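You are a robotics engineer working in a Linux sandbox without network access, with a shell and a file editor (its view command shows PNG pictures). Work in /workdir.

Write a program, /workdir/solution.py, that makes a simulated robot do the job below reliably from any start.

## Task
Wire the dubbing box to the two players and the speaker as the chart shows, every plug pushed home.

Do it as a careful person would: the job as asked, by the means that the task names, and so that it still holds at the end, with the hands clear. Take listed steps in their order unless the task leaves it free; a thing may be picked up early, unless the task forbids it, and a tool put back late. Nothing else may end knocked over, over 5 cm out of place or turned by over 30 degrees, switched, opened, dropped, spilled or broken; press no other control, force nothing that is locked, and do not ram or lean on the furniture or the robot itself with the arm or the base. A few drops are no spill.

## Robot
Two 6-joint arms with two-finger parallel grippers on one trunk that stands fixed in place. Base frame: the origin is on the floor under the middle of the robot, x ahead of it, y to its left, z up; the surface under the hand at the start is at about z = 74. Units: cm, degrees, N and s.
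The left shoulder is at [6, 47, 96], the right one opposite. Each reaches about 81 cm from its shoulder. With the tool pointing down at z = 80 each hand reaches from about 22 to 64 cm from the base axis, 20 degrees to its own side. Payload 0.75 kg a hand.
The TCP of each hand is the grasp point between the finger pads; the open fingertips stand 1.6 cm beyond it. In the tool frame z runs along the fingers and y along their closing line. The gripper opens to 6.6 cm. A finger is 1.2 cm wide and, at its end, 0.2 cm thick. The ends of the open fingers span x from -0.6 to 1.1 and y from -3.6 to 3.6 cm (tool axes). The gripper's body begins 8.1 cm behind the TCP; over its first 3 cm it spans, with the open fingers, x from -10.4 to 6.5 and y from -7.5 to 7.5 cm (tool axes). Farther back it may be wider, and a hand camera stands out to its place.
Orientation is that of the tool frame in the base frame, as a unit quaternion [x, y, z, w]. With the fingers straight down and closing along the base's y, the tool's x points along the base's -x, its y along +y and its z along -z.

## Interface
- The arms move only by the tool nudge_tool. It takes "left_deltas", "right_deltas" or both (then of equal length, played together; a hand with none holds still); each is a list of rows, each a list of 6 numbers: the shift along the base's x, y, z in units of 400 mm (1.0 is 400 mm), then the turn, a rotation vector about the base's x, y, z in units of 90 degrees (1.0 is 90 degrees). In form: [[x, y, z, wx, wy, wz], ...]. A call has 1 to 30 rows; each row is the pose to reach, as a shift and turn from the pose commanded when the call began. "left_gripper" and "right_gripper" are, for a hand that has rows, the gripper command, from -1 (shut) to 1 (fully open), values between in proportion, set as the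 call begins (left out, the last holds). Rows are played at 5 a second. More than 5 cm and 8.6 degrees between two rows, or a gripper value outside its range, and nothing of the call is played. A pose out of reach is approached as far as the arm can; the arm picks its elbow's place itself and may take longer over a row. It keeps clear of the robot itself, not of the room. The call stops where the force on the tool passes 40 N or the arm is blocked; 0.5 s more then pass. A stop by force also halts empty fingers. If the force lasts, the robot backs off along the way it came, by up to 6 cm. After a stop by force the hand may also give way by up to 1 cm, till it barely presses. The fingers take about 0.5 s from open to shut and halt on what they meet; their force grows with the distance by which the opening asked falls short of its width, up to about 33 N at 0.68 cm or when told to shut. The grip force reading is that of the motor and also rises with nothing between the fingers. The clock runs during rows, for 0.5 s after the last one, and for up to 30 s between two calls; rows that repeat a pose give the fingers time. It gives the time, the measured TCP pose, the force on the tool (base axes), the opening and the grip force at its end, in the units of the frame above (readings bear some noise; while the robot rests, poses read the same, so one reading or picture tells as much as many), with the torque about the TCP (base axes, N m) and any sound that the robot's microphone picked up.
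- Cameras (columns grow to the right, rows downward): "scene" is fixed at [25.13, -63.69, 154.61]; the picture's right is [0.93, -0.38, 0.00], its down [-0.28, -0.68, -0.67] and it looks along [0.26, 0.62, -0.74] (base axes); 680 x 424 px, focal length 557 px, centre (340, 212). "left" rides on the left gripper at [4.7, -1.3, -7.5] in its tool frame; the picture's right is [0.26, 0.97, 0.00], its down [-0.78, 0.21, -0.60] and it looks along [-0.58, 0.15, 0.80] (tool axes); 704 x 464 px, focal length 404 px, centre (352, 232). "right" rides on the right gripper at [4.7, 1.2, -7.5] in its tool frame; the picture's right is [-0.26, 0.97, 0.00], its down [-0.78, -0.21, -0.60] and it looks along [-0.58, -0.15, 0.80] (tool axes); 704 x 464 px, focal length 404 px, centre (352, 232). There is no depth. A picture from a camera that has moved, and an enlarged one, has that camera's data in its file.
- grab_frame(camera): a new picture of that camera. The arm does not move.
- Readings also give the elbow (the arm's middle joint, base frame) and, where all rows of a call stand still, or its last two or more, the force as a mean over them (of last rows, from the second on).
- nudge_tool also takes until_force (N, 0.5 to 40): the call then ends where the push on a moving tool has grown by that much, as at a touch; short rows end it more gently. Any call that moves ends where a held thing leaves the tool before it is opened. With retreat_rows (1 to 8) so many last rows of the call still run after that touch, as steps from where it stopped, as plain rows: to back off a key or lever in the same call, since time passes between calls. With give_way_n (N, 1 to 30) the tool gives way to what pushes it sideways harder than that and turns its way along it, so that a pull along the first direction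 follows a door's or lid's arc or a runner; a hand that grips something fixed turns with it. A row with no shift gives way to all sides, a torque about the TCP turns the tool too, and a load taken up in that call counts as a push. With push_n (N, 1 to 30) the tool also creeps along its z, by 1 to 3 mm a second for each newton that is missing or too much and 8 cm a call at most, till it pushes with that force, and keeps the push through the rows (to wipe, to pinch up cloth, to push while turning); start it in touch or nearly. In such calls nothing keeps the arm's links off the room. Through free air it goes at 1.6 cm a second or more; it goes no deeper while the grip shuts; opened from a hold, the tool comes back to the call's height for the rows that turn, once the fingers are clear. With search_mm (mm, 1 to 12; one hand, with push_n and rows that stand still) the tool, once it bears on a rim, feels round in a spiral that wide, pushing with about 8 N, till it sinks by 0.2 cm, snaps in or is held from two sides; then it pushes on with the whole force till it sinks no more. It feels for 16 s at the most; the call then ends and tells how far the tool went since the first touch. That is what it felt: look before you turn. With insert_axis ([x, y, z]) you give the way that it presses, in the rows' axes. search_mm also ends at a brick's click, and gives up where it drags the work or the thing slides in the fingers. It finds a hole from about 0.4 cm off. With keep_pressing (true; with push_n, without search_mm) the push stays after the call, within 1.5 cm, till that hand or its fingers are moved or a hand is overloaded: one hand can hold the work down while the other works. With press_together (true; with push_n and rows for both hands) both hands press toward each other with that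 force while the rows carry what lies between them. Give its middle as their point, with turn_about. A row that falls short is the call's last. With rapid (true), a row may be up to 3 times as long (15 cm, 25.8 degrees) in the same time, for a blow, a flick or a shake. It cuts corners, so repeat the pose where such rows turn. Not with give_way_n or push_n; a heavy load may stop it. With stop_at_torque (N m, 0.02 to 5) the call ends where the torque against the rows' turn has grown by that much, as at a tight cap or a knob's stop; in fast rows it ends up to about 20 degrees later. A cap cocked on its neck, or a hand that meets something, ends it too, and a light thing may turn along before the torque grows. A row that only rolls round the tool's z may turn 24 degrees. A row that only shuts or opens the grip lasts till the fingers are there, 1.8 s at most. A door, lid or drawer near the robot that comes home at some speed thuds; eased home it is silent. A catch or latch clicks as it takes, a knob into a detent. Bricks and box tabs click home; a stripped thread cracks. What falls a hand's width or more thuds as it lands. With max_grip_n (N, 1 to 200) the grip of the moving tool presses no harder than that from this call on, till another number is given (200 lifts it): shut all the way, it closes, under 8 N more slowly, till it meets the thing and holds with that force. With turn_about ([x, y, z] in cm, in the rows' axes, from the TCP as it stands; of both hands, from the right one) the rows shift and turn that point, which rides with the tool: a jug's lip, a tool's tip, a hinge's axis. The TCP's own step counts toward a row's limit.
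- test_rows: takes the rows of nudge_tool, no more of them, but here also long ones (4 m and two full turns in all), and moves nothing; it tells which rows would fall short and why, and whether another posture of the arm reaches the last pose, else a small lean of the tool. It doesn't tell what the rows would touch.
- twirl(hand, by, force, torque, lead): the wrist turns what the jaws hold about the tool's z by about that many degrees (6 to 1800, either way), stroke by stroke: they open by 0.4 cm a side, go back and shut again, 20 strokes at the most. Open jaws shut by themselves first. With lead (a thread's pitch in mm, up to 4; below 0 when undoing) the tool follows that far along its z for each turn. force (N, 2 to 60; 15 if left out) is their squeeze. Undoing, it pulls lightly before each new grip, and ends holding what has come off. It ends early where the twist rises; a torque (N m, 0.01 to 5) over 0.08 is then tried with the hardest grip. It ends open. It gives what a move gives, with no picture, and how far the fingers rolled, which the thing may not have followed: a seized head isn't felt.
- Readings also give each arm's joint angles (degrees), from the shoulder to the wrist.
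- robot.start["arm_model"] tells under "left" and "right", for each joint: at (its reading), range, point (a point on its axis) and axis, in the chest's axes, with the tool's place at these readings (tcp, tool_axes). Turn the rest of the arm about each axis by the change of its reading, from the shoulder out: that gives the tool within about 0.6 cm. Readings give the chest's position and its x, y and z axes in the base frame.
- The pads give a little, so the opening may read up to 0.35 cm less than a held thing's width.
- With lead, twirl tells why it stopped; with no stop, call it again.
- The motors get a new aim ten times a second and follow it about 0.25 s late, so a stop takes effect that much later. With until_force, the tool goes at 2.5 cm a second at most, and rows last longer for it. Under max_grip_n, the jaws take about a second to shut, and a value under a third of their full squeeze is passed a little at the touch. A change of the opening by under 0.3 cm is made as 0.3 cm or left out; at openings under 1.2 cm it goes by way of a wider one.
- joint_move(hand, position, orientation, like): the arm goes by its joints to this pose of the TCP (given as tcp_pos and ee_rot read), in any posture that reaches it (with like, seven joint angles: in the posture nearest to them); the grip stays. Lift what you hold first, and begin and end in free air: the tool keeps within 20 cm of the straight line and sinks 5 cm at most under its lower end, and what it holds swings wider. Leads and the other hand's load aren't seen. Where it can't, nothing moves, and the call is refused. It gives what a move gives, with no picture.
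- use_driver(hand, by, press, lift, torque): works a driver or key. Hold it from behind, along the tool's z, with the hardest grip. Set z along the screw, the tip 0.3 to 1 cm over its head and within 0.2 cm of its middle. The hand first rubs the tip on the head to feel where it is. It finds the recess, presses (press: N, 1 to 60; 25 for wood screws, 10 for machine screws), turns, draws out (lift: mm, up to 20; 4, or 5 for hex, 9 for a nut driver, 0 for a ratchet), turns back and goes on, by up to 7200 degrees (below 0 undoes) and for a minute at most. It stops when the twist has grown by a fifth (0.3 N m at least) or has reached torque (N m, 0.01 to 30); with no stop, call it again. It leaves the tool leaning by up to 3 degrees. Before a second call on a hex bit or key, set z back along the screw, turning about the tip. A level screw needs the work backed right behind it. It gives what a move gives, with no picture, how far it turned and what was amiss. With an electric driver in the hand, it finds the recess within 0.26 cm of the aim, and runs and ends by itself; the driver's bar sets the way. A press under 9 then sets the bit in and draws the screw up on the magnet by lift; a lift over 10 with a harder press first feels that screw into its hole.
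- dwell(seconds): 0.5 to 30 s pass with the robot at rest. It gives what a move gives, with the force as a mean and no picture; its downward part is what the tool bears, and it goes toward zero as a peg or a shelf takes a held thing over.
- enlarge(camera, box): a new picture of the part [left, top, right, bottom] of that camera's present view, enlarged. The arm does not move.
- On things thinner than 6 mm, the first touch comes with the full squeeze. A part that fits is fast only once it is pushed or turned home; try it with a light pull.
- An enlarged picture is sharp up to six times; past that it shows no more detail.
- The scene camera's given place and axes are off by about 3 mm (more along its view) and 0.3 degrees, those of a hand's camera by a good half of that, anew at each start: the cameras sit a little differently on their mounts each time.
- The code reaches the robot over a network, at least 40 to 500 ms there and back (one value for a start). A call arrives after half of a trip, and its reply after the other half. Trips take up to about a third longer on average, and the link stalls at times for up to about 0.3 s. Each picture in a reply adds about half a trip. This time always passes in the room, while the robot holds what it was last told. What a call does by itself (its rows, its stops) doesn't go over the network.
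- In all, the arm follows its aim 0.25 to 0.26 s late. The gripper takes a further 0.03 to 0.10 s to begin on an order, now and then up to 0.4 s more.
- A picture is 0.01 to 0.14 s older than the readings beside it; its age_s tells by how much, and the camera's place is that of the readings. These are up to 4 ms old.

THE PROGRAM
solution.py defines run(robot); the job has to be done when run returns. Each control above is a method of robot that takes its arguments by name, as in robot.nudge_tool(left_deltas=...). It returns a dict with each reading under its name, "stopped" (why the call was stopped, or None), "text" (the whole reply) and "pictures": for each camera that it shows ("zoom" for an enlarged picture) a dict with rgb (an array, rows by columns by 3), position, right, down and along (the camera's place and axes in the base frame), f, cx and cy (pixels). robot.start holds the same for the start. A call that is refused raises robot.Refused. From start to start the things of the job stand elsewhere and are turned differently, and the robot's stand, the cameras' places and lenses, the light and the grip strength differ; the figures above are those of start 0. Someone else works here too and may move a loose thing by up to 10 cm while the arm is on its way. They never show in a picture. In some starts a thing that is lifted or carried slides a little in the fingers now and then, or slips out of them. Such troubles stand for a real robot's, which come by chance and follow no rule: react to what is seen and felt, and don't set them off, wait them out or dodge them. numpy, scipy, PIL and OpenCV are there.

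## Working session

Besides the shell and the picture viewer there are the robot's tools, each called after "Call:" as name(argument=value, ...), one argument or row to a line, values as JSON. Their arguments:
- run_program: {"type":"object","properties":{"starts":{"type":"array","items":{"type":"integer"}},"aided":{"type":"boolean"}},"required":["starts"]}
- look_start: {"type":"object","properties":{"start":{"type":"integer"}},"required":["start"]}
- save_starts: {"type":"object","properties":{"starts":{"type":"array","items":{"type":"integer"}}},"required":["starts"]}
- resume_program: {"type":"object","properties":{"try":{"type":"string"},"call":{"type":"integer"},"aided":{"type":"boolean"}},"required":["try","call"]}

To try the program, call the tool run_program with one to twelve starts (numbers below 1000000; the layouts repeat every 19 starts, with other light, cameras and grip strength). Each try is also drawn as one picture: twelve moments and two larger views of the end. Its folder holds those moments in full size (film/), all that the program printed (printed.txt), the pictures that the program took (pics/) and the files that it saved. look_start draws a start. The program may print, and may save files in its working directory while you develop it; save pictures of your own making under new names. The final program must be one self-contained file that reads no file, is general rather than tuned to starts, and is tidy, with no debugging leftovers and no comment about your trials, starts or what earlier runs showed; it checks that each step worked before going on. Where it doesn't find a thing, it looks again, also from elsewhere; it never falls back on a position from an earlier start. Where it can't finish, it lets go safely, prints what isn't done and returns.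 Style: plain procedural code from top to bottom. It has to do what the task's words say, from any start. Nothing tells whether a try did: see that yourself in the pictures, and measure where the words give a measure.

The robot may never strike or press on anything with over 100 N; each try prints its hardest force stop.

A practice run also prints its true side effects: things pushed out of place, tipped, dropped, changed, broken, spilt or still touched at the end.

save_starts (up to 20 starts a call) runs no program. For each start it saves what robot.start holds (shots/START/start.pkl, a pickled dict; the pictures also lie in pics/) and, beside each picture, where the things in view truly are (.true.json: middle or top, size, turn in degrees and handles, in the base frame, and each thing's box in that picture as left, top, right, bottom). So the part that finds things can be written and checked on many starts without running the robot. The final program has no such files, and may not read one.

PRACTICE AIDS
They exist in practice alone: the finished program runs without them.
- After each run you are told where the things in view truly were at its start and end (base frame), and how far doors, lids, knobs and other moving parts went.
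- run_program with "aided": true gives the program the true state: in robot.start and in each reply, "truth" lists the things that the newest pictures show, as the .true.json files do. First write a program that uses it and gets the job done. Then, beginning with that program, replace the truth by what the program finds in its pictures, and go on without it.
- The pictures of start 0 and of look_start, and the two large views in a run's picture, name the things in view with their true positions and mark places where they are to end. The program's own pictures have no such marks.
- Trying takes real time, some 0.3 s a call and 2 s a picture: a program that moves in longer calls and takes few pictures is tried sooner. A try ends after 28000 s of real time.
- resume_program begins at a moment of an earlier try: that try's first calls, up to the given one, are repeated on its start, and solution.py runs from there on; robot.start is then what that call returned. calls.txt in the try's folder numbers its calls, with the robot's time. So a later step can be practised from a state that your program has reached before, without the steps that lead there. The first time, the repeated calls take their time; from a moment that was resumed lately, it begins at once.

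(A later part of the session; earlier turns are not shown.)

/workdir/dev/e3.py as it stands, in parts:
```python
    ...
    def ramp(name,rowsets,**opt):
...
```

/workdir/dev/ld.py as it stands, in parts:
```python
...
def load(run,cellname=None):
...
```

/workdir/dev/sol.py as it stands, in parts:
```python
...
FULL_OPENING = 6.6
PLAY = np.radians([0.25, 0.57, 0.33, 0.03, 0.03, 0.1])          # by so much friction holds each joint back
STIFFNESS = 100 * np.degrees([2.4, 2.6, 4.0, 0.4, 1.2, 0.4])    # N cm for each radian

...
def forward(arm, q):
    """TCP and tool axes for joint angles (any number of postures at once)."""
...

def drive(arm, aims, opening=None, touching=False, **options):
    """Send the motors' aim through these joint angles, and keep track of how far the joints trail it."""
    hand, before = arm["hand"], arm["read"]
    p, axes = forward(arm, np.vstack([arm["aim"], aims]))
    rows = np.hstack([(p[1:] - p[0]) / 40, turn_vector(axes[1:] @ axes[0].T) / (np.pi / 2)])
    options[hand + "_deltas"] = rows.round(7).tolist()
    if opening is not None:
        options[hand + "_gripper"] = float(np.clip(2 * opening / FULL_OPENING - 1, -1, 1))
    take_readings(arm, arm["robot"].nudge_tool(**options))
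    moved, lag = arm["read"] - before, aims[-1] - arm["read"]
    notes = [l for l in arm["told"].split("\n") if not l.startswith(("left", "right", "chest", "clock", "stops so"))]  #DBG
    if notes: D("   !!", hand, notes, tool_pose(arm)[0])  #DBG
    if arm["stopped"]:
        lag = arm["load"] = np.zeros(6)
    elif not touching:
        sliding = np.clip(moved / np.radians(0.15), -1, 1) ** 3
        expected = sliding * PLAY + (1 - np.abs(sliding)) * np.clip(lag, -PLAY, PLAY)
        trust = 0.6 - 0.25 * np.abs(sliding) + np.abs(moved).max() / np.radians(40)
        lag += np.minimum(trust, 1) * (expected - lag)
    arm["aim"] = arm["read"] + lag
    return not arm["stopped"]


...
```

```bash
cd /workdir; cat src/p5_handling.py
```

```text
# ---------------------------------------------------------------- planning grasps

PLUGGING_LEANS = np.radians([25, 31, 37, 20])       # between the fingers and the normal to a plug that can be pushed in
OTHER_LEANS = np.radians([12, 0, -12, -25])
PICK_OPENING = 2.3


def lean_of(held):
    return np.arctan2(held["axis"][2], -held["axis"][0])


def ideal_hold(lean, backwards=False, along=-0.3):
    """A plug's pose in the tool frame when it is taken with this lean, so far along its body."""
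    axis = np.array([-np.cos(lean), 0, np.sin(lean)]) * (-1 if backwards else 1)
    return {"middle": GRIP_POINT - along * axis, "axis": axis}


def holding_pose(held, middle, axis, roll):
    """The tool pose that gives a held plug this middle and axis, with the hand rolled about the plug."""
    in_tool = unit([0, 1, 0] - held["axis"][1] * held["axis"]) * -np.sign(held["axis"][0])
    in_room = turn_matrix(roll * axis) @ unit(np.cross(UP, axis))
    axes = np.stack([axis, in_room, np.cross(axis, in_room)], 1) @ [held["axis"], in_tool, np.cross(held["axis"], in_tool)]
    return middle - axes @ held["middle"], axes


def above_table(cell, p, axes, gap):
    """The tool pose, raised if need be till the open fingertips are that far above the table."""
    lowest = (p + hand_points(PICK_OPENING)[:8] @ axes.T)[:, 2].min()
    return p + max(cell["table"] + gap - lowest, 0) * UP, axes


def best_roll(cell, arm, held, middle, axis, rolls, price):
    """The cost and the roll of the best way to hold a plug at a pose; price is the cost of a radian's roll, squared."""
    points, best = hand_points(PICK_OPENING), (np.inf, 0.0)
    for roll in sorted(np.radians(rolls), key=abs):
        if price * roll**2 < best[0]:
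            p, axes = holding_pose(held, middle, axis, roll)
            cost = price * roll**2 + 0.5 * awkwardness(cell, arm, p - 2 * axis + 2 * UP, axes)
            if cost < best[0]:
                best = min(best, (cost + awkwardness(cell, arm, p, axes, points), roll))
    return best


def picking(cell, arm, held, plug):
    return best_roll(cell, arm, held, plug["middle"], plug["axis"], (0, 7, -7, 14, -14), 40)


def plugging(cell, arm, held, k):
    axis = level(cell["units"][SOCKET_UNIT[k], 2])
    return best_roll(cell, arm, held, cell["sockets"][k] - BODY_FRONT * axis, axis, range(-45, 46, 5), 3)


def plan_move(cell, plugs, sockets):
    """Choose the plug to take next, the arm and grasp for it, and its socket.

    Where the arm that can reach a socket can't take the plug as it lies, the plug is first laid down elsewhere."""
    arms = cell["arms"].values()
    goals = [{"cost": plugging(cell, arm, ideal_hold(lean), k)[0] + 3 * abs(lean - PLUGGING_LEANS[0]),
              "plugger": arm, "lean": lean, "socket": k} for arm, lean, k in product(arms, PLUGGING_LEANS, sockets)]
    goals = [goal for goal in goals if goal["cost"] < min(g["cost"] for g in goals if g["socket"] == goal["socket"]) + 3]
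    plans = []
    for plug in plugs if goals else []:
        def far(goal):
            return 0.02 * np.linalg.norm(plug["middle"] - cell["sockets"][goal["socket"]])

        options = []
        for goal in goals:
            cost, roll = picking(cell, goal["plugger"], ideal_hold(goal["lean"]), plug)
            options.append(dict(goal, cost=goal["cost"] + far(goal) + cost, arm=goal["plugger"], direct=True,
                                grasp=(goal["lean"], False, roll)))
        if min(option["cost"] for option in options) == np.inf:
            goal = min(goals, key=lambda goal: goal["cost"] + 4 * far(goal))
            for arm, lean, backwards in product(arms, np.r_[PLUGGING_LEANS, OTHER_LEANS], (False, True)):
                cost, roll = picking(cell, arm, ideal_hold(lean, backwards), plug)
                options.append(dict(goal, cost=cost + abs(lean - 0.4) + 2 * backwards - 5 + 9 * (arm is goal["plugger"]),
                                    arm=arm, direct=False, grasp=(lean, backwards, roll)))
        plan = dict(min(options, key=lambda option: option["cost"]), plug=plug)
        plan["cost"] += 10 * (1 - plug["sureness"]) + 8 * plug["failures"]
        plans.append(plan)
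    return min(plans, key=lambda plan: plan["cost"], default=None)


def plan_laying(cell, arm, plan):
    """A free place and a pose in which to lay the held plug down, for the plugging arm to take it from there."""
    colour, origin = plan["plug"]["colour"], plan["plug"]["middle"]
    ends = cell["sockets"][list(cell["wiring"][colour])]
    fixed = [cell["sockets"][k] for k in cell["wiring"][colour] if k in cell["plugged"]]
    others = [spot for spots in cell["last seen"].values() for spot in spots]
    options = []
    for x, y, heading in product(middle_line(cell) + np.arange(-9, 10, 3), range(-30, 31, 4), np.radians(range(-90, 91, 30))):
        spot = np.array([x, y, cell["table"] + BODY_RADIUS])
        tethered = any(np.linalg.norm(spot - end) > max(np.linalg.norm(origin - end) - 3, np.linalg.norm(ends[0] - ends[1]) + 12)
                       for end in fixed)
        trailing = unit(spot - origin + 6 * plan["plug"]["axis"])
        cost = 0.02 * np.linalg.norm(spot - origin) + 0.05 * np.linalg.norm(spot - cell["sockets"][plan["socket"]])
        cost += 0.25 * max(18 - clearance(cell, spot), 0) + 0.8 * (1 - trailing @ level(heading)) + 20 * tethered
        options.append((cost + sum(0.6 * max(8 - np.linalg.norm(spot - other), 0) for other in others), spot, heading))
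    best = (np.inf, None, None)
    for cost, spot, heading in sorted(options, key=lambda option: option[0]):
        if cost > best[0] - 0.3:
            break
        laying, roll = best_roll(cell, arm, arm["held"], spot, level(heading), range(-36, 37, 12), 3)
        cost += laying
        for swing, weight in ((0, 0.6), (0.6, 0.25), (-0.6, 0.25)):
            if cost < best[0]:
                taking = picking(cell, plan["plugger"], ideal_hold(plan["lean"]), {"middle": spot, "axis": level(heading + swing)})
                cost += weight * (min(taking[0], 6) if swing else taking[0])
        if cost < best[0]:
            best = (cost, spot, holding_pose(arm["held"], spot, level(heading), roll))
            chosen = (np.degrees(heading), np.degrees(roll))  #DBG
    if best[1] is not None: D("  lay at", best[1], np.array(chosen), "cost", best[0])  #DBG
    return best[1:]


# ---------------------------------------------------------------- taking and laying down

def look_down(cell, spot):
    """A picture of the table round a spot, by whichever arm has the better view of it."""
    options = [(vantage(cell, arm, spot, 28, 0, np.radians(-12), FULL_OPENING), arm) for arm in cell["arms"].values()
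               if arm["side"] * spot[1] > -16]
    (cost, p, axes), arm = min(options, key=lambda option: option[0][0] + 1.5 * option[1]["parked"])
    return look(arm) if cost < np.inf and travel(cell, arm, p, axes, FULL_OPENING) else None


def loose_plugs(cell, view, colour):
    """The plugs of a colour in a picture, without those that sit in sockets."""
    seated = [cell["sockets"][k] - BODY_FRONT * level(cell["units"][SOCKET_UNIT[k], 2]) for k in cell["plugged"]]
    return [plug for plug in find_lying(cell, view, colour)
            if all(np.linalg.norm(np.cross(spot - view["at"], unit(plug["middle"] - view["at"]))) > 1.3 for spot in seated)]


def look_closely(cell, arm, plug, backwards):
    """The plug as seen from just above it, or None if it is not there."""
    heading = bearing(plug["axis"]) + np.pi * backwards
    cost, p, axes = vantage(cell, arm, plug["middle"], 15, heading, 0, 5.0)
    if cost == np.inf or not travel(cell, arm, p, axes, 5.0):
        return None
    found = loose_plugs(cell, look(arm), plug["colour"])
    D("  close", cost, [(f["middle"], int(np.degrees(bearing(f["axis"]))), round(float(f["sureness"]), 2)) for f in found], TRUE(plug["colour"]))  #DBG
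    found = [(np.linalg.norm(other["middle"] - plug["middle"]), other) for other in found]
    gap, nearest = min(found, key=lambda pair: pair[0] - 10 * pair[1]["sureness"], default=(np.inf, None))
    return dict(nearest, failures=plug["failures"]) if gap < 5 else None


def grip_place(plug):
    """How far along its body a plug is best taken, and how much of other cords lies in the fingers' way there."""
    view = plug["sights"][0][0]
    mask = lead_mask(view, view["f"] / np.linalg.norm(view["at"] - plug["middle"]))
    places = np.array([-0.3, -0.6, 0.0, -0.9, -1.15])
    taken = np.array([clutter(view, mask, plug["middle"] + s * plug["axis"], plug["axis"], 0.85) for s in places])
    best = np.argmin(taken + 0.1 * np.abs(places + 0.3))
    return places[best], taken[best]


def pick_up(cell, arm, plug, lean, backwards, roll):
    """Take a lying plug by its body and lift it."""
    along, taken = grip_place(plug)
    held = dict(ideal_hold(lean, backwards, along), colour=plug["colour"])
    p, axes = holding_pose(held, plug["middle"], plug["axis"], roll)
    if not travel(cell, arm, p + 1.3 * (UP - axes[:, 2]), axes, 3.0):
        return False
    view = look(arm)
    sight = (view, colour_signal(view, plug["colour"])[0])
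    again = fit_lying(cell, plug["sights"] + [sight], plug["colour"], plug["middle"], plug["axis"])
    D("  pick along", along, "clutter", taken, "refit", again["middle"] - plug["middle"], "h", again["middle"][2] - cell["table"], "pitch", again["axis"][2], again["match"], plug["match"])  #DBG
    if again["match"] < 0.62 * plug["match"]:
        return False
    p, axes = above_table(cell, *holding_pose(held, again["middle"] - 0.1 * UP, again["axis"], roll), -0.3)
    for _ in range(3):
        if not move(arm, (p + 1.4 * UP, axes), opening=PICK_OPENING):
            return False
        if abs((tool_pose(arm)[0] - p - 1.4 * UP) @ axes[:, 1]) < 0.2:
            break
    if not move(arm, (p, axes), step=0.6, load=np.zeros(6)):
        return False
    short = (tool_pose(arm)[0] - p)[2]
    D("  down", tool_pose(arm)[0] - p, arm["force"])  #DBG
    if short > 0.65 or not grip(arm, 0) or not 0.95 < arm["opening"] < 1.4:
        D("  bad grip", short, arm["opening"])  #DBG
        let_go(arm)
        return False
    arm["held"] = dict(held, middle=held["middle"] - max(short, 0) * UP @ axes)
    return shift_tool(arm, 2 * (UP - axes[:, 2]), step=1.0) and measure_held(arm)


def let_go(arm):
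    """Open the fingers a little and draw them back."""
    arm["held"] = None
    grip(arm, max(PICK_OPENING, arm["opening"]))
    return shift_tool(arm, 1.5 * UP - 2.5 * tool_pose(arm)[1][:, 2], step=1.0)


def lay_down(cell, arm, plan):
    """Lay the held plug on the table: at a handy place, or failing that, where the hand is."""
    spot, pose = plan_laying(cell, arm, plan)
    if pose is None or not travel(cell, arm, pose[0] + 3 * UP, pose[1]):
        p, axes = tool_pose(arm)
        shift_tool(arm, np.array([np.clip(middle_line(cell) - p[0], -6, 6), 0, 0]))
        p = tool_pose(arm)[0]
        spot = np.r_[p[:2], cell["table"] + BODY_RADIUS]
        pose = (spot, axes)
    move(arm, above_table(cell, *pose, 0.4), step=0.8, load=np.zeros(6))
    cell["last seen"][arm["held"]["colour"]].append(spot)
    let_go(arm)


def tow(cell, plug):
    """Draw a plug that can't be taken as it lies out into the open by its cord."""
    view = look_down(cell, plug["middle"] - 7 * plug["axis"])
    if view is None:
        return False
    cord = trace_cord(cell, view, plug)
    mask = lead_mask(view, view["f"] / (view["at"][2] - cell["table"]))
    options = []
    for k in range(2, len(cord) - 1):
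        piece = {"middle": cord[k] + 0.3 * UP, "axis": unit(cord[k - 1] - cord[k + 1])}
        cost = 0.15 * k + 10 * clutter(view, mask, cord[k], piece["axis"], 0.6)
        for arm, lean, backwards in product(cell["arms"].values(), np.radians([0, 20, -20]), (False, True)):
            if all(cost < option[0] for option in options):
                held = ideal_hold(lean, backwards, 0.0)
                taking, roll = best_roll(cell, arm, held, piece["middle"], piece["axis"], (0, 6, -6), 80)
                options.append((cost + taking + abs(lean) + 0.5 * arm["parked"], k, arm, piece,
                                holding_pose(held, piece["middle"], piece["axis"], roll)))
    cost, k, arm, piece, (p, axes) = min(options, key=lambda option: option[0], default=[np.inf] * 4 + [(0, 0)])
    D("  tow", len(cord), cost, k, piece)  #DBG
    if cost == np.inf:
        return False
    points, pulls = hand_points(PICK_OPENING), []
    for length, heading in product((9, 13, 17), np.radians(range(0, 360, 20))):
        pull = length * level(heading)
        towards = piece["middle"] + pull - plug["middle"]
        drawn = max(np.linalg.norm(towards) - k + SLEEVE_END, 0)
        after = plug["middle"] + drawn * unit(towards)
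        cost = max(awkwardness(cell, arm, p + part * pull + lift * UP, axes, points) for part, lift in ((0.4, 2), (1, 0)))
        pulls.append((cost + 0.3 * max(abs(after[0] - middle_line(cell)) - 4, 0) + 0.5 * max(7 - drawn, 0)
                      + 0.1 * max(12 - abs(after[1]), abs(after[1]) - 35, 0) + 0.08 * length, pull))
    cost, pull = min(pulls, key=lambda option: option[0])
    D("  pull", cost, pull)  #DBG
    if cost == np.inf or not travel(cell, arm, p + 2.5 * UP, axes, PICK_OPENING):
        return False
    p, axes = above_table(cell, p - UP, axes, -0.3)
    taken = move(arm, (p + UP, axes)) and move(arm, (p, axes), step=0.5, load=np.zeros(6)) and grip(arm, 0)
    D("  cord grip", tool_pose(arm)[0] - p, arm["opening"], arm["force"])  #DBG
    if taken and 0.08 < arm["opening"] < 0.5:
        taken = move(arm, (p + 2 * UP, axes), (p + pull + 2 * UP, axes), (p + pull + UP, axes), step=1.2)
        cell["last seen"][plug["colour"]].append(plug["middle"] + 0.7 * pull)
    return let_go(arm) and taken


# ---------------------------------------------------------------- plugging in

def sits_well(held):
    """Whether a plug sits deep enough in the fingers, and stands out of them far enough, to be pushed in."""
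    offset = GRIP_POINT - held["middle"]
    along = offset @ held["axis"]
    return -1.45 < along < 0.35 and (offset - along * held["axis"])[2] > -0.6 and 0.2 < lean_of(held) < 0.85


def pin_offset(arm, socket):
    """Where the held plug's tip is from the socket's mouth: into the panel, to the left, up."""
    p, axes = tool_pose(arm)
    return (p + axes @ (arm["held"]["middle"] + PIN_TIP * arm["held"]["axis"]) - socket["place"]) @ socket["axes"]


def pin_pose(arm, socket, offset):
    into = socket["axes"][:, 0]
    return holding_pose(arm["held"], socket["place"] + socket["axes"] @ offset - PIN_TIP * into, into, socket["roll"])


def press(arm, socket, offset, force, step=0.25):
    """Move the held plug's tip to that offset from the socket's mouth, pushing inward with so many newtons more."""
    tip = arm["held"]["middle"] + PIN_TIP * arm["held"]["axis"]
    done = move(arm, pin_pose(arm, socket, offset), step=step, load=lead_for(arm, tip, force * socket["axes"][:, 0]))
    socket["snapped"] |= "snap" in arm["told"]
    D("    press", force, pin_offset(arm, socket), arm["force"] @ socket["axes"])  #DBG
    return done


def ease_off(arm):
    follow(arm, [joints(arm)] * 4, load=np.zeros(6))


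def enter(arm, socket):
    """Line the pin up with the hole and start it in."""
    for _ in range(6):
        if not move(arm, pin_pose(arm, socket, [-0.35, 0, 0])):
            return False
        D("    hover", pin_offset(arm, socket))  #DBG
        if np.linalg.norm(pin_offset(arm, socket)[1:]) < 0.08:
            break
    for force in (1.5, 4, 7):
        if not press(arm, socket, [0.6, 0, 0], force, step=0.5):
            return False
        depth, *aside = pin_offset(arm, socket)
        if depth > 0.55:
            return True
        if np.linalg.norm(aside) > 0.28:
            break
    return depth > 0.4


def push_home(arm, socket):
    """Push harder step by step till the plug snaps home."""
    force = 4.0
    for _ in range(14):
        last = socket["snapped"]
        before = pin_offset(arm, socket)
        force += 2
        if not press(arm, socket, before + [0.4, 0, 0], force) or last or force > 28:
            break
        force += 2 * (pin_offset(arm, socket)[0] - before[0] < 0.2 and not socket["snapped"])
    ease_off(arm)


def plug_in(cell, arm, k):
    """Carry the held plug to a socket, push it home and let go of it."""
    heading = cell["units"][SOCKET_UNIT[k], 2]
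    socket = {"place": cell["sockets"][k], "axes": about(2, heading), "snapped": False}
    into, panel = level(heading), None
    for attempt in range(6):
        cost, socket["roll"] = plugging(cell, arm, arm["held"], k)
        if cost == np.inf or not sits_well(arm["held"]):
            D("  can't plug", cost, sits_well(arm["held"]))  #DBG
            return False
        standoff = np.array([-1.5, -0.55 * arm["side"], -0.6])
        pose = pin_pose(arm, socket, about(0, socket["roll"]) @ standoff)
        if attempt == 0 and not travel(cell, arm, pose[0] - 2 * into + 2 * UP, pose[1]):
            return False
        if not (arm["opening"] > 0.9 and move(arm, pose) and measure_held(arm) and sits_well(arm["held"])):
            return False
        view = look_enlarged(arm, socket["place"], 3.0)
        place, seen = measure_collar(view, socket["place"], heading, SOCKET_SHADE[k])
        D("  collar", SOCKET_NAME[k], (place - cell["sockets"][k]) @ socket["axes"], seen, "roll", np.degrees(socket["roll"]), "cost", cost, np.degrees(joints(arm)).round())  #DBG
        if seen < 0.33:
            continue
        ray = unit(place - view["at"])
        socket["place"] = place + ray * (0.15 if panel is None else (panel - place @ into) / (ray @ into))
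        if enter(arm, socket):
            push_home(arm, socket)
            measure_held(arm)
            D("  HOME", arm["hand"], arm["held"]["colour"], k, attempt, socket["snapped"], pin_offset(arm, socket))  #DBG
            if socket["snapped"]:
                cell["plugged"].add(k)
                let_go(arm)
                return True
        else:
            ease_off(arm)
            look_enlarged(arm, socket["place"], 3.0)  #DBG
            panel = socket["place"] @ into + np.clip(pin_offset(arm, socket)[0] - 0.03, -0.3, 0.3)
        press(arm, socket, pin_offset(arm, socket) * [0, 1, 1] - [1, 0, 0], 0, step=0.5)
    return False
```

```bash
cd /workdir; cat src/p6_job.py; cat src/dbg.py
```

```text
# ---------------------------------------------------------------- the job

# The wiring chart: each lead's two sockets. The leads are listed in the order in which they are laid.
CHART = {"red": ("tape RIGHT", "port 1"), "white": ("tape LEFT", "port 2"), "yellow": ("video VIDEO", "port 6"),
         "blue": ("video LEFT", "port 5"), "orange": ("video RIGHT", "port 4"), "green": ("speaker INPUT", "port 3")}

# Poses of the left hand from which it surveys the units (x, y, z, heading, lean, roll); the right hand's are mirrored.
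SURVEY = [(28, 38, 97, 0, 10, 0), (28, 25, 100, -40, 0, 0), (30, 20, 92, -45, 25, 0),
          (31, 2, 92, -15, 20, -30), (30, 10, 95, 35, 10, 0), (30, 22, 90, 0, 25, 15)]


def survey(cell):
    """Look at the units from several sides with both hands; find the sockets and the arms' errors."""
    for arm in cell["arms"].values():
        arm["parked"] = move(arm, parking_pose(arm), step=3.5, opening=FULL_OPENING)
    cell["views"] = []
    for arm in cell["arms"].values():
        views = []
        for pose in np.array(SURVEY) * [1, arm["side"], 1, arm["side"], 1, arm["side"]]:
            move(arm, (pose[:3], tool_frame(*np.radians(pose[3:]))), step=3.5)
            views.append(look(arm))
            views[-1]["collars"] = find_collars(views[-1])
        arm["parked"] = move(arm, parking_pose(arm), step=3.5)
        arm["cast"] = white_balance(views)
        cell["views"] += views
    ok = calibrate(cell)
    D("survey", ok, "table", cell["table"], cell["sightings"], (cell["units"] * [1, 1, 57.3]).ravel(), cell["fit"][1].mean())  #DBG
    for a in cell["arms"].values(): D("   ", a["error"] * np.r_[[57.3] * 6, 1, 1, 1, [57.3] * 3])  #DBG
    return ok and np.bincount(SOCKET_UNIT, cell["sightings"]).min() >= 2


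def table_spots(cell):
    return [np.array([middle_line(cell) - 3, y, cell["table"]]) for y in (34, 14, -6, -24, -42)]


def find_plugs(cell, colour, count, mirages):
    """Look for a lead's loose plugs: where they were last seen and, if none is there, all over the table."""
    spots = cell["last seen"][colour]
    plugs, visited = [], []
    elsewhere = sorted(table_spots(cell), key=lambda spot: min([np.linalg.norm(spot - s) for s in spots] + [99]))
    for number, spot in enumerate(spots[::-1] + elsewhere + [spot + [8, 9, 0] for spot in elsewhere]):
        sure = sum(plug["sureness"] > 0.8 for plug in plugs)
        if sure >= count or (sure and number >= len(spots)) or (plugs and number >= len(spots) + 2):
            break
        if all(np.linalg.norm(spot - other) > 8 for other in visited):
            visited.append(spot)
            view = look_down(cell, spot)
            for plug in loose_plugs(cell, view, colour) if view else []:
                same = [other for other in plugs if np.linalg.norm(plug["middle"] - other["middle"]) < 1.2]
                if plug["sureness"] > 0.9 or all(np.linalg.norm(plug["middle"] - other) > 1.5 for other in mirages):
                    if not same:
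                        plugs.append(plug)
                    elif plug["sureness"] > same[0]["sureness"]:
                        same[0].update(plug)
    plugs = sorted(plugs, key=lambda plug: -plug["sureness"])
    D(" found", colour, len(visited), [(f["middle"].round(1), int(np.degrees(bearing(f["axis"]))), round(float(f["sureness"]), 2)) for f in plugs], TRUE(colour))  #DBG
    return plugs[:count]


def wire_lead(cell, colour):
    """Plug in the ends of one lead that are still loose."""
    mirages, failed = [], []
    for _ in range(12):
        SAVE(cell)  #DBG
        sockets = [k for k in cell["wiring"][colour] if k not in cell["plugged"]]
        plugs = find_plugs(cell, colour, len(sockets), mirages) if sockets else []
        for plug in plugs:
            plug["failures"] = sum(np.linalg.norm(plug["middle"] - spot) < 2 for spot in failed)
        plan = plan_move(cell, plugs, sockets)
        if plan is None:
            return
        plug, arm = plan["plug"], plan["arm"]
        cell["last seen"][colour] = [other["middle"] for other in plugs if other is not plug] + [plug["middle"]]
        if plan["cost"] < np.inf:
            plug = look_closely(cell, arm, plug, plan["grasp"][1])
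            if plug is None:
                mirages.append(plan["plug"]["middle"])
                continue
            plan = plan_move(cell, [plug], sockets)
        D(" PLAN", colour, plan["arm"]["hand"], "direct" if plan["direct"] else "for " + plan["plugger"]["hand"], SOCKET_NAME[plan["socket"]], np.degrees(plan["grasp"]), plan["cost"])  #DBG
        if plan["cost"] == np.inf or plug["failures"] % 3 == 2:
            tow(cell, plug)
            failed.append(plug["middle"])
            continue
        if plan["arm"] is not arm:
            arm = plan["arm"]
            plug = look_closely(cell, arm, plug, plan["grasp"][1])
        if plug and pick_up(cell, arm, plug, *plan["grasp"]):
            if plan["direct"] and plug_in(cell, arm, plan["socket"]):
                cell["last seen"][colour].pop()
        else:
            failed.append(plan["plug"]["middle"])
        if arm["held"] and arm["opening"] > 0.15:
            cell["last seen"][colour].pop()
            lay_down(cell, arm, plan)
        elif arm["held"]:
            D(" LOST")  #DBG
            cell["last seen"][colour].append(np.r_[(tool_pose(arm)[0] + plug["middle"])[:2] / 2, cell["table"]])
            let_go(arm)


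def run(robot):
    cell = {"arms": {hand: new_arm(robot, hand) for hand in HANDS}, "table": 74.0, "plugged": set(),
            "wiring": {colour: [SOCKET_NAME.index(name) for name in names] for colour, names in CHART.items()},
            "last seen": {colour: [] for colour in CHART}}
    survey(cell)
    for spot in table_spots(cell):
        view = look_down(cell, spot)
        for colour in CHART if view else []:
            cell["last seen"][colour] += [plug["middle"] for plug in find_lying(cell, view, colour) if plug["sureness"] > 0.8]
    for colour in CHART:
        wire_lead(cell, colour)
    for arm in cell["arms"].values():
        park(cell, arm)
    D("END", sorted(cell["plugged"]), len(cell["plugged"]), "cpu", time.process_time())  #DBG

import pickle, time, traceback
np.set_printoptions(precision=2, suppress=True, linewidth=220)
_S = {"n": 0, "log": [], "f": None, "truth": None, "clock": 0}
def D(*a):
    a = [round(float(x), 2) if isinstance(x, (float, np.floating)) else x for x in a]
    import re
    t = " ".join(str(x) for x in a).replace("array(", "").replace("]),", "]")
    t = t[:5] + re.sub(r"\s+", " ", t[5:]).replace("[ ", "[").replace(" ]", "]").replace(" ,", ",")
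    print("[%d %.0fs]" % (_S["n"], _S["clock"]), t, file=_S["f"], flush=True)
class _Proxy:
    def __init__(s, robot): s._r = robot; s.start = robot.start; s.Refused = robot.Refused
    def __getattr__(s, name):
        def call(**kw):
            r = getattr(s._r, name)(**kw)
            _S["n"] += 1; _S["truth"] = r.get("truth"); _S["clock"] = r.get("clock", _S["clock"])
            e = {k: v for k, v in r.items() if k != "pictures"}
            e["pictures"] = {c: dict(p, rgb=cv2.imencode(".jpg", np.ascontiguousarray(p["rgb"][:, :, ::-1]), [1, 96, cv2.IMWRITE_JPEG_SAMPLING_FACTOR, cv2.IMWRITE_JPEG_SAMPLING_FACTOR_444])[1]) for c, p in r["pictures"].items()}
            _S["log"].append((_S["n"], name, kw, e))
            return r
        return call
def KEEP(name, value): _S["log"].append((_S["n"], "keep", name, pickle.loads(pickle.dumps(value))))
def logged(fn):
    def wrapped(robot):
        _S["f"] = open("dbg.txt", "w"); _S["truth"] = robot.start.get("truth")
        try: fn(_Proxy(robot))
        except Exception:
            D(traceback.format_exc()); raise
        finally: pickle.dump((robot.start, _S["log"]), open("log.pkl", "wb"))
    return wrapped
def SAVE(cell, name=None):
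    robots = [a.pop("robot") for a in cell["arms"].values()]
    for v in cell["views"]: v.pop("rgb", None)
    pickle.dump(cell, open("cell_%s.pkl" % (name or _S["n"]), "wb"))
    for a, r in zip(cell["arms"].values(), robots): a["robot"] = r
def LOAD(robot, path):
    cell = pickle.load(open("/workdir/runs/" + path, "rb")); r = robot.dwell(seconds=0.5)
    for a in cell["arms"].values(): a["robot"] = robot; take_readings(a, r); a.setdefault("aim", a["read"])
    return cell
def TRUE(colour): return [t["centre"] for t in (_S["truth"] or []) if t["name"] == colour + " plug"] or ""
def START(): 
    import os; return int(os.getcwd().split("start")[-1].split("_")[0])

def _guard(fn):
    def g(cell, *a):
        try: return fn(cell, *a)
        except Exception:
            print(traceback.format_exc(), file=_S["f"], flush=True)
            for arm in cell["arms"].values():
                if arm["held"]: let_go(arm)
    return g
wire_lead = _guard(wire_lead)
```

```bash
cd /workdir; ls; ls runs | tail -30; ls dev; ls shots/6; ls shots/6/pics
```

```text
build.py
dev
pics
runs
shots
solution.py
src
start0
view
002_start0
003_start0
003_start6
003_start8
004_start1
005_start1
005_start12
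006_start1
007_start1
008_start1
008_start2
008_start3
008_start4
009_start1
010_start1
011_start13
012_start0
012_start1
012_start13
012_start8
013_start0
013_start1
013_start13
013_start8
014_start1
015_start1
015_start20
015_start39
__pycache__
att.py
cal0.pkl
cal6.pkl
cal8.pkl
discs.py
e1.py
e2.py
e3.py
lag.py
ld.py
lib.py
mont.py
obs0.pkl
obs6.pkl
obs8.pkl
plot.py
seg.sh
show.py
sol.py
t1.py
t10.py
t2.py
t3.py
t4.py
t5.py
t6.py
t7.py
t8.py
t9.py
pics
start.pkl
000_left.json
000_left.png
000_left.true.json
000_right.json
000_right.png
000_right.true.json
000_scene.json
000_scene.png
000_scene.true.json
```

```bash
cd /workdir; cat dev/ld.py; cat dev/show.py; cat dev/seg.sh; cat dev/att.py; cat dev/e3.py; cat dev/plot.py
```

```text
from sol import *
from mont import mont
import glob
class Rb: pass
def load(run,cellname=None):
    d=glob.glob('/workdir/runs/'+run)[0]
    st,log=pickle.load(open(d+'/log.pkl','rb'))
    cs=sorted(glob.glob(d+'/cell_*.pkl'),key=lambda f:int(f.split('_')[-1][:-4]))
    cell=pickle.load(open('/workdir/runs/'+cellname if cellname else cs[-1],'rb')); V={}
    for n,name,kw,e in log:
        if name=='keep': continue
        if 'left_tcp_pos' in e or 'right_tcp_pos' in e:
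            for a in cell['arms'].values():
                if a['hand']+'_tcp_pos' in e: take_readings(a,e)
        if e['pictures'] and kw['camera']!='scene':
            p=dict(list(e['pictures'].values())[0]); jpg=p['rgb']
            v=make_view(cell['arms'][kw['camera']],p); v['jpg']=jpg; v['truth']=e.get('truth'); v['n']=n; V[n]=Lazy(v); del V[n]['rgb']
    return cell,V,log
class Lazy(dict):
    def __missing__(s,k):
        if k=='rgb': return np.ascontiguousarray(cv2.imdecode(s['jpg'],1)[:,:,::-1])
        raise KeyError(k)
import sys; sys.path.insert(0,'/workdir/dev')
from ld import *
cell,V,log=load(sys.argv[1]); ns=[max(k for k in V if k<=int(a)) for a in sys.argv[4:]]
mont([np.ascontiguousarray(V[n]['rgb'][::-1,::-1,::-1]) for n in ns],'/workdir/view/m.png',int(sys.argv[2]),float(sys.argv[3]),['%d %s'%(n,V[n]['arm']['hand']) for n in ns])
#!/bin/bash
awk -v a=$2 -v b=$3 '{n=substr($1,2)+0; if(n>=a&&n<=b) print}' /workdir/runs/$1/dbg.txt | grep -v "${4:-zzzz}" | sed -E 's/ [0-9]+s\]/]/; s/ \(the readings are from after the stop\)//; s/; the commanded pose is now the measured one//; s/the force on the tool passed its limit/FORCE/' | cut -c1-${W:-170}
import sys,re,glob
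for f in sorted(glob.glob('/workdir/runs/%s*/dbg.txt'%sys.argv[1])):
    print(f); cur=None
    for l in open(f):
        t=l.split(']',1)[1].strip() if ']' in l else ''
        if t.startswith('collar'):
            if cur: print(cur['h'],cur['n'],cur['hov'],'|',' '.join(cur['p'][:3]))
            m=re.match(r'collar (.*?) \[(.*?)\] (\S+) roll (\S+) cost \S+ \[(.*)\]',t)
            cur={'h':l.split()[0][1:]+' '+m[1][:8]+' r'+m[4][:-2]+' q'+','.join(x[:-1] for x in m[5].split()[:3:2]),'n':0,'hov':'','p':[]}
        elif t.startswith('hover') and cur: cur['n']+=1; cur['hov']=t[6:]
        elif t.startswith('press') and cur and not t.startswith('press 0 '): cur['p'].append(re.search(r'\[.*?\]',t)[0])
    if cur: print(cur['h'],cur['n'],cur['hov'],'|',' '.join(cur['p'][:3]))

def run(robot):
    arms={h:new_arm(robot,h) for h in HANDS}
    move(arms['left'],parking_pose(arms['left']),step=3.5)
    a=arms['right']
    base=np.array([40.,8,80]); R=tool_frame(np.radians(14),np.radians(25))
    move(a,(base+[-2,0,8],R),step=3.0)
    out={}
    def ramp(name,rowsets,**opt):
        move(a,(base-[2,0,0],R),(base,R),step=1.0)
        Q=[a['read']]; p,ax=forward(a,a['aim']); C=[a['aim']]
        for rows in rowsets:
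            if callable(rows): rows=rows(p,ax)
            rows=np.array(rows,float)
            take_readings(a,robot.nudge_tool(right_deltas=(rows/[40,40,40,90,90,90]).tolist(),**opt))
            p=p+rows[-1,:3]; ax=turn_matrix(np.radians(rows[-1,3:]))@ax
            Q.append(a['read']); C.append(inverse(a,p,ax,a['aim']))
        a['aim']=C[-1]; out[name]=(np.array(C),np.array(Q),a['shoulder'])
    def jrow(j,d):
        def f(p,ax):
            q=inverse(a,p,ax,a['aim']); q[j]+=np.radians(d); p2,ax2=forward(a,q)
            return [np.r_[p2-p,np.degrees(turn_vector(ax2@ax.T))]]
        return f
    k=START()
    x=lambda d:[d,0,0,0,0,0]
    if k==1:
        ramp('x.2',[[x(.2)]]*16); ramp('x.05',[[x(.05)]]*24); ramp('x.2x2',[[x(.2)]*2]*16); ramp('x.2 fine',[[x(.05),x(.1),x(.15),x(.2)]]*16)
    if k==20:
        ramp('q3',[jrow(3,.15)]*12+[jrow(3,-.15)]*12); ramp('q4',[jrow(4,.15)]*12+[jrow(4,-.15)]*12); ramp('q0',[jrow(0,.1)]*14+[jrow(0,-.1)]*14)
    if k==39:
        ramp('x.2 give',[[x(.2)]]*16,give_way_n=30); ramp('x.05 give',[[x(.05)]]*24,give_way_n=30); ramp('x.4',[[x(.4)]]*10); ramp('q2',[jrow(2,.15)]*14+[jrow(2,-.15)]*14)
    pickle.dump(out,open('ramp.pkl','wb'))
import numpy as np,cv2
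COL=[(200,0,0),(0,0,220),(0,150,0),(150,0,150),(0,130,200),(90,90,90)]
def panel(series,W=800,H=260,title='',dots=True,lines=True):
    im=np.full((H,W,3),255,np.uint8)
    series=[(np.arange(len(s)),np.asarray(s)) if not isinstance(s,tuple) else s for s in series]
    X=np.concatenate([s[0] for s in series]);Y=np.concatenate([s[1] for s in series])
    x0,x1,y0,y1=X.min(),X.max()+1e-9,Y.min(),Y.max()+1e-9
    f=lambda x,y:np.stack([45+(np.asarray(x)-x0)/(x1-x0)*(W-55),H-18-(np.asarray(y)-y0)/(y1-y0)*(H-30)],-1).astype(np.int32)
    def ticks(a,b):
        s=10**np.floor(np.log10((b-a)/4)); s*=[m for m in(1,2,5,10) if (b-a)/(s*m)<10][0]; return np.arange(np.ceil(a/s),b/s)*s
    for t in ticks(y0,y1): p=f(x0,t); cv2.line(im,(45,int(p[1])),(W,int(p[1])),(220,220,220)); cv2.putText(im,'%g'%round(t,6),(2,int(p[1])+4),0,.35,(0,0,0))
    for t in ticks(x0,x1): p=f(t,y0); cv2.line(im,(int(p[0]),0),(int(p[0]),H-18),(220,220,220)); cv2.putText(im,'%g'%round(t,6),(int(p[0])-8,H-4),0,.35,(0,0,0))
    for (x,y),c in zip(series,COL*5):
        P=f(x,y)
        if lines: cv2.polylines(im,[P],False,c,1,cv2.LINE_AA)
        if dots:
            for p in P: cv2.circle(im,(int(p[0]),int(p[1])),2,c,-1)
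    cv2.putText(im,title,(50,12),0,.45,(0,0,0)); return im
def grid(ps,cols,out='/workdir/view/p.png'):
    while len(ps)%cols: ps.append(np.full_like(ps[0],255))
    cv2.imwrite(out,np.vstack([np.hstack(ps[i:i+cols]) for i in range(0,len(ps),cols)]))
```

```bash
cd /workdir; python3 - <<'E'
import json
for s in (6,1):
    for c in ('scene',):
        t=json.load(open(f'shots/{s}/pics/000_{c}.true.json'))
        t=t if isinstance(t,list) else t.get('things',t)
        for x in t: 
            if 'plug' not in x['name']: print(s,{k:v for k,v in x.items() if k!='box'})
E
```

```text
6 {'name': 'green lead', 'centre': [28.9, -4.0, 74.0], 'corners': [[23.6, -20.5, 72.9], [26.7, -21.1, 74.4], [34.4, 14.4, 74.6], [30.5, 15.1, 74.6]], 'top_z': 74.7}
6 {'name': 'white lead', 'centre': [30.4, -49.6, 74.3], 'corners': [[27.2, -59.1, 74.3], [30.6, -59.7, 74.2], [33.2, -38.2, 74.6], [29.2, -38.0, 74.6]], 'top_z': 74.7}
6 {'name': 'red lead', 'centre': [51.8, -31.0, 74.5], 'corners': [[47.7, -24.8, 74.5], [52.0, -36.9, 74.5], [54.9, -35.9, 74.2], [51.5, -23.8, 74.6]], 'top_z': 74.8}
6 {'name': 'yellow lead', 'centre': [41.0, -43.4, 74.4], 'corners': [[38.9, -49.0, 74.3], [41.9, -49.2, 74.2], [43.7, -36.3, 74.6], [39.7, -35.9, 74.5]], 'top_z': 74.7}
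6 {'name': 'blue lead', 'centre': [49.1, 11.6, 74.4], 'corners': [[46.1, 1.6, 74.4], [49.6, 1.4, 74.6], [52.0, 23.2, 74.6], [48.0, 23.6, 74.6]], 'top_z': 74.7}
6 {'name': 'orange lead', 'centre': [46.6, 5.4, 74.3], 'corners': [[40.3, 21.0, 74.6], [48.1, -9.5, 74.3], [51.5, -8.8, 74.2], [44.2, 22.1, 74.6]], 'top_z': 74.7}
1 {'name': 'green lead', 'centre': [28.3, 4.2, 74.3], 'corners': [[26.0, 23.2, 74.6], [26.1, -12.9, 74.2], [30.0, -12.9, 74.2], [30.0, 23.4, 74.6]], 'top_z': 74.7}
1 {'name': 'white lead', 'centre': [42.1, -24.5, 74.3], 'corners': [[35.3, -14.9, 74.6], [44.7, -34.3, 74.3], [47.6, -33.0, 74.2], [38.8, -13.2, 74.6]], 'top_z': 74.7}
1 {'name': 'red lead', 'centre': [50.3, -27.8, 74.9], 'corners': [[44.6, -22.8, 74.6], [52.7, -33.2, 75.9], [54.5, -31.8, 74.5], [48.1, -21.0, 74.6]], 'top_z': 76.3}
1 {'name': 'yellow lead', 'centre': [31.2, -31.1, 74.4], 'corners': [[28.5, -36.2, 74.3], [31.7, -37.0, 74.2], [34.4, -24.2, 74.6], [30.4, -23.5, 74.5]], 'top_z': 74.7}
1 {'name': 'blue lead', 'centre': [44.3, 11.9, 74.3], 'corners': [[41.2, 1.9, 74.3], [44.3, 1.5, 74.2], [47.4, 23.6, 74.6], [43.4, 23.8, 74.6]], 'top_z': 74.7}
1 {'name': 'orange lead', 'centre': [46.4, 18.2, 74.4], 'corners': [[37.9, 32.8, 74.6], [50.4, 3.8, 74.5], [53.8, 5.4, 74.2], [41.6, 34.4, 74.6]], 'top_z': 74.7}
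```

View /workdir/shots/6/pics/000_scene.png

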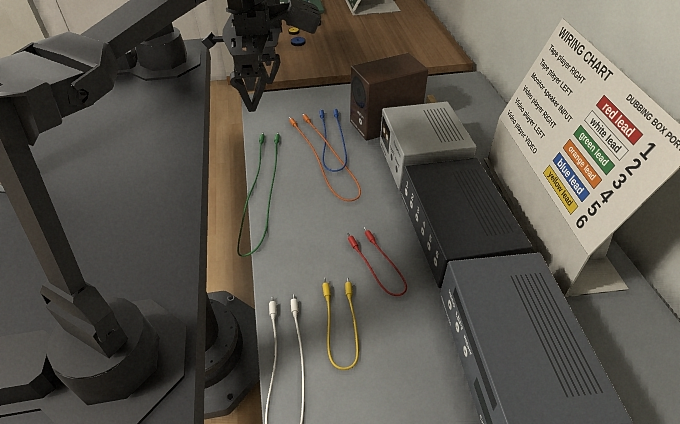

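```bash
cd /workdir; cp -r src src_v1; python3 - <<'E'
import re
s=open('src/p1_arm.py').read()
s=s.replace('''PLAY = np.radians([0.25, 0.57, 0.33, 0.03, 0.03, 0.1])          # by so much friction holds each joint back
''','')
s=s.replace('''def drive(arm, aims,''','''def play(arm, q):
    """By how much friction holds each joint back; it grows with the arm's reach."""
    out = np.linalg.norm((forward(arm, q)[0] - arm["shoulder"])[:2])
    return np.radians([0.26, 0.35 + 0.0092 * out, 0.15 + 0.004 * out, 0.08, 0.06, 0.2])


def drive(arm, aims,''')
s=s.replace('''        sliding = np.clip(moved / np.radians(0.15), -1, 1) ** 3
        expected = sliding * PLAY + (1 - np.abs(sliding)) * np.clip(lag, -PLAY, PLAY)
''','''        sliding, slack = np.clip(moved / np.radians(0.15), -1, 1) ** 3, play(arm, arm["read"])
        expected = sliding * slack + (1 - np.abs(sliding)) * np.clip(lag, -slack, slack)
''')
open('src/p1_arm.py','w').write(s)
E
python3 - <<'E'
import sys; sys.path.insert(0,'/workdir/dev')
from sol import *
for r in ('015_start1','015_start39'):
    o=pickle.load(open(f'/workdir/runs/{r}/ramp.pkl','rb'))
    for k,(C,Q,sh) in o.items():
        if k in('x.2','x.4'):
            a={'shoulder':sh}
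            print(k); 
            for c,q in zip(C,Q): print(forward(a,c)[0]-forward(a,C[0])[0], forward(a,q)[0]-forward(a,Q[0])[0], np.degrees(c-q), np.degrees(q-Q[0]))
E
```

```text
x.2
[0. 0. 0.] [0. 0. 0.] [-0.22  0.99 -0.94  0.11  0.39 -0.17] [0. 0. 0. 0. 0. 0.]
[ 0.2  0.  -0. ] [0.23 0.1  0.06] [-0.24  0.64 -0.13  0.03 -0.04  0.  ] [-0.16  0.7  -1.51  0.19  0.7  -0.49]
[0.4 0.  0. ] [0.46 0.1  0.12] [-0.21  0.64 -0.02 -0.   -0.14  0.08] [-0.36  1.06 -2.36  0.33  1.08 -0.89]
[ 0.6  0.  -0. ] [0.64 0.1  0.07] [-0.2   0.55  0.11 -0.15 -0.23  0.15] [-0.55  1.53 -3.24  0.58  1.47 -1.29]
[ 0.8 -0.   0. ] [0.87 0.07 0.09] [-0.18  0.49  0.28 -0.11 -0.42  0.21] [-0.74  1.99 -4.2   0.66  1.97 -1.69]
[ 1.  0. -0.] [1.02 0.09 0.02] [-0.23  0.45  0.22 -0.08 -0.35  0.11] [-0.86  2.43 -4.95  0.74  2.22 -1.93]
[ 1.2 -0.   0. ] [ 1.27  0.25 -0.04] [-0.23  0.7  -0.54  0.05  0.84  0.03] [-1.03  2.6  -5.04  0.73  1.37 -2.19]
[ 1.4 -0.   0. ] [ 1.49  0.14 -0.02] [-0.2   0.92 -0.93  0.14  0.87 -0.24] [-1.24  2.82 -5.54  0.75  1.7  -2.26]
[ 1.6 -0.  -0. ] [ 1.67  0.01 -0.05] [-0.21  1.41 -2.01  0.42  1.34 -0.64] [-1.39  2.79 -5.39  0.59  1.6  -2.21]
[ 1.8 -0.  -0. ] [1.85 0.05 0.01] [-0.19  1.45 -1.94  0.22  1.3  -0.54] [-1.58  3.23 -6.43  0.91  2.05 -2.68]
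[ 2. -0. -0.] [2.04 0.1  0.05] [-0.22  1.36 -1.68  0.17  1.15 -0.37] [-1.73  3.84 -7.72  1.08  2.62 -3.21]
[ 2.2 -0.  -0. ] [2.15 0.18 0.  ] [-0.39  1.1  -1.29  0.37  0.91 -0.65] [-1.73  4.64 -9.2   1.    3.32 -3.32]
[ 2.4 -0.   0. ] [2.33 0.11 0.02] [-0.32  1.65 -2.33  0.26  1.44 -0.72] [-1.96  4.67 -9.33  1.25  3.29 -3.63]
[ 2.6  0.  -0. ] [2.53 0.14 0.  ] [-0.33  1.56 -2.19  0.24  1.39 -0.71] [ -2.12   5.38 -10.73   1.39   3.88  -4.05]
[2.8 0.  0. ] [ 2.71  0.04 -0.01] [-0.3   2.25 -3.6   0.33  2.08 -0.94] [ -2.32   5.37 -10.69   1.44   3.78  -4.24]
[3. 0. 0.] [2.95 0.12 0.01] [-0.31  1.84 -2.74  0.25  1.65 -0.76] [ -2.48   6.55 -13.08   1.67   4.88  -4.86]
[ 3.2  0.  -0. ] [3.09 0.07 0.  ] [-0.33  2.54 -4.17  0.34  2.33 -1.05] [ -2.62   6.72 -13.41   1.73   4.97  -5.05]
x.4
[0. 0. 0.] [0. 0. 0.] [ 0.13 -0.13 -0.31  0.12  0.25  0.06] [0. 0. 0. 0. 0. 0.]
[ 0.4  0.  -0. ] [ 0.28  0.02 -0.08] [-0.   -0.18 -0.37  0.23  0.2  -0.12] [-0.21  0.79 -1.43  0.12  0.62 -0.48]
[ 0.8  0.  -0. ] [ 0.76  0.03 -0.04] [ 0.08 -0.22 -0.21  0.15  0.2  -0.11] [-0.64  1.63 -3.19  0.42  1.25 -1.16]
[1.2 0.  0. ] [ 1.2   0.   -0.07] [ 0.13 -0.2  -0.31  0.15  0.29 -0.09] [-1.03  2.47 -4.83  0.66  1.85 -1.87]
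[1.6 0.  0. ] [ 1.59 -0.02 -0.15] [ 0.13 -0.14 -0.59  0.18  0.5  -0.17] [-1.37  3.36 -6.46  0.87  2.43 -2.51]
[2. 0. 0.] [ 1.96  0.04 -0.15] [ 0.07 -0.34 -0.18  0.16  0.29 -0.14] [-1.66  4.62 -9.    1.14  3.53 -3.29]
[2.4 0.  0. ] [ 2.37  0.07 -0.06] [ 0.08 -0.39  0.1   0.09  0.11  0.2 ] [ -2.01   5.89 -11.73   1.48   4.75  -4.42]
[ 2.8  0.  -0. ] [ 2.77 -0.01 -0.05] [ 0.11  0.14 -0.95  0.17  0.59 -0.08] [ -2.37   6.83 -13.64   1.69   5.56  -5.02]
[ 3.2  0.  -0. ] [ 2.78 -0.01 -0.05] [-0.22  2.07 -4.84  0.49  2.33 -1.09] [ -2.38   6.87 -13.72   1.7    5.59  -5.05]
[ 3.59 -0.02 -0.  ] [ 3.08 -0.09 -0.17] [ -0.26   6.55 -14.17   1.07   7.28  -3.11] [ -2.67   6.61 -12.89   1.64   4.59  -4.82]
[ 3.89 -0.19 -0.01] [ 3.1  -0.1  -0.19] [ -0.57   6.53 -14.16   1.15   7.19  -3.41] [ -2.69   6.63 -12.9    1.65   4.57  -4.83]
```

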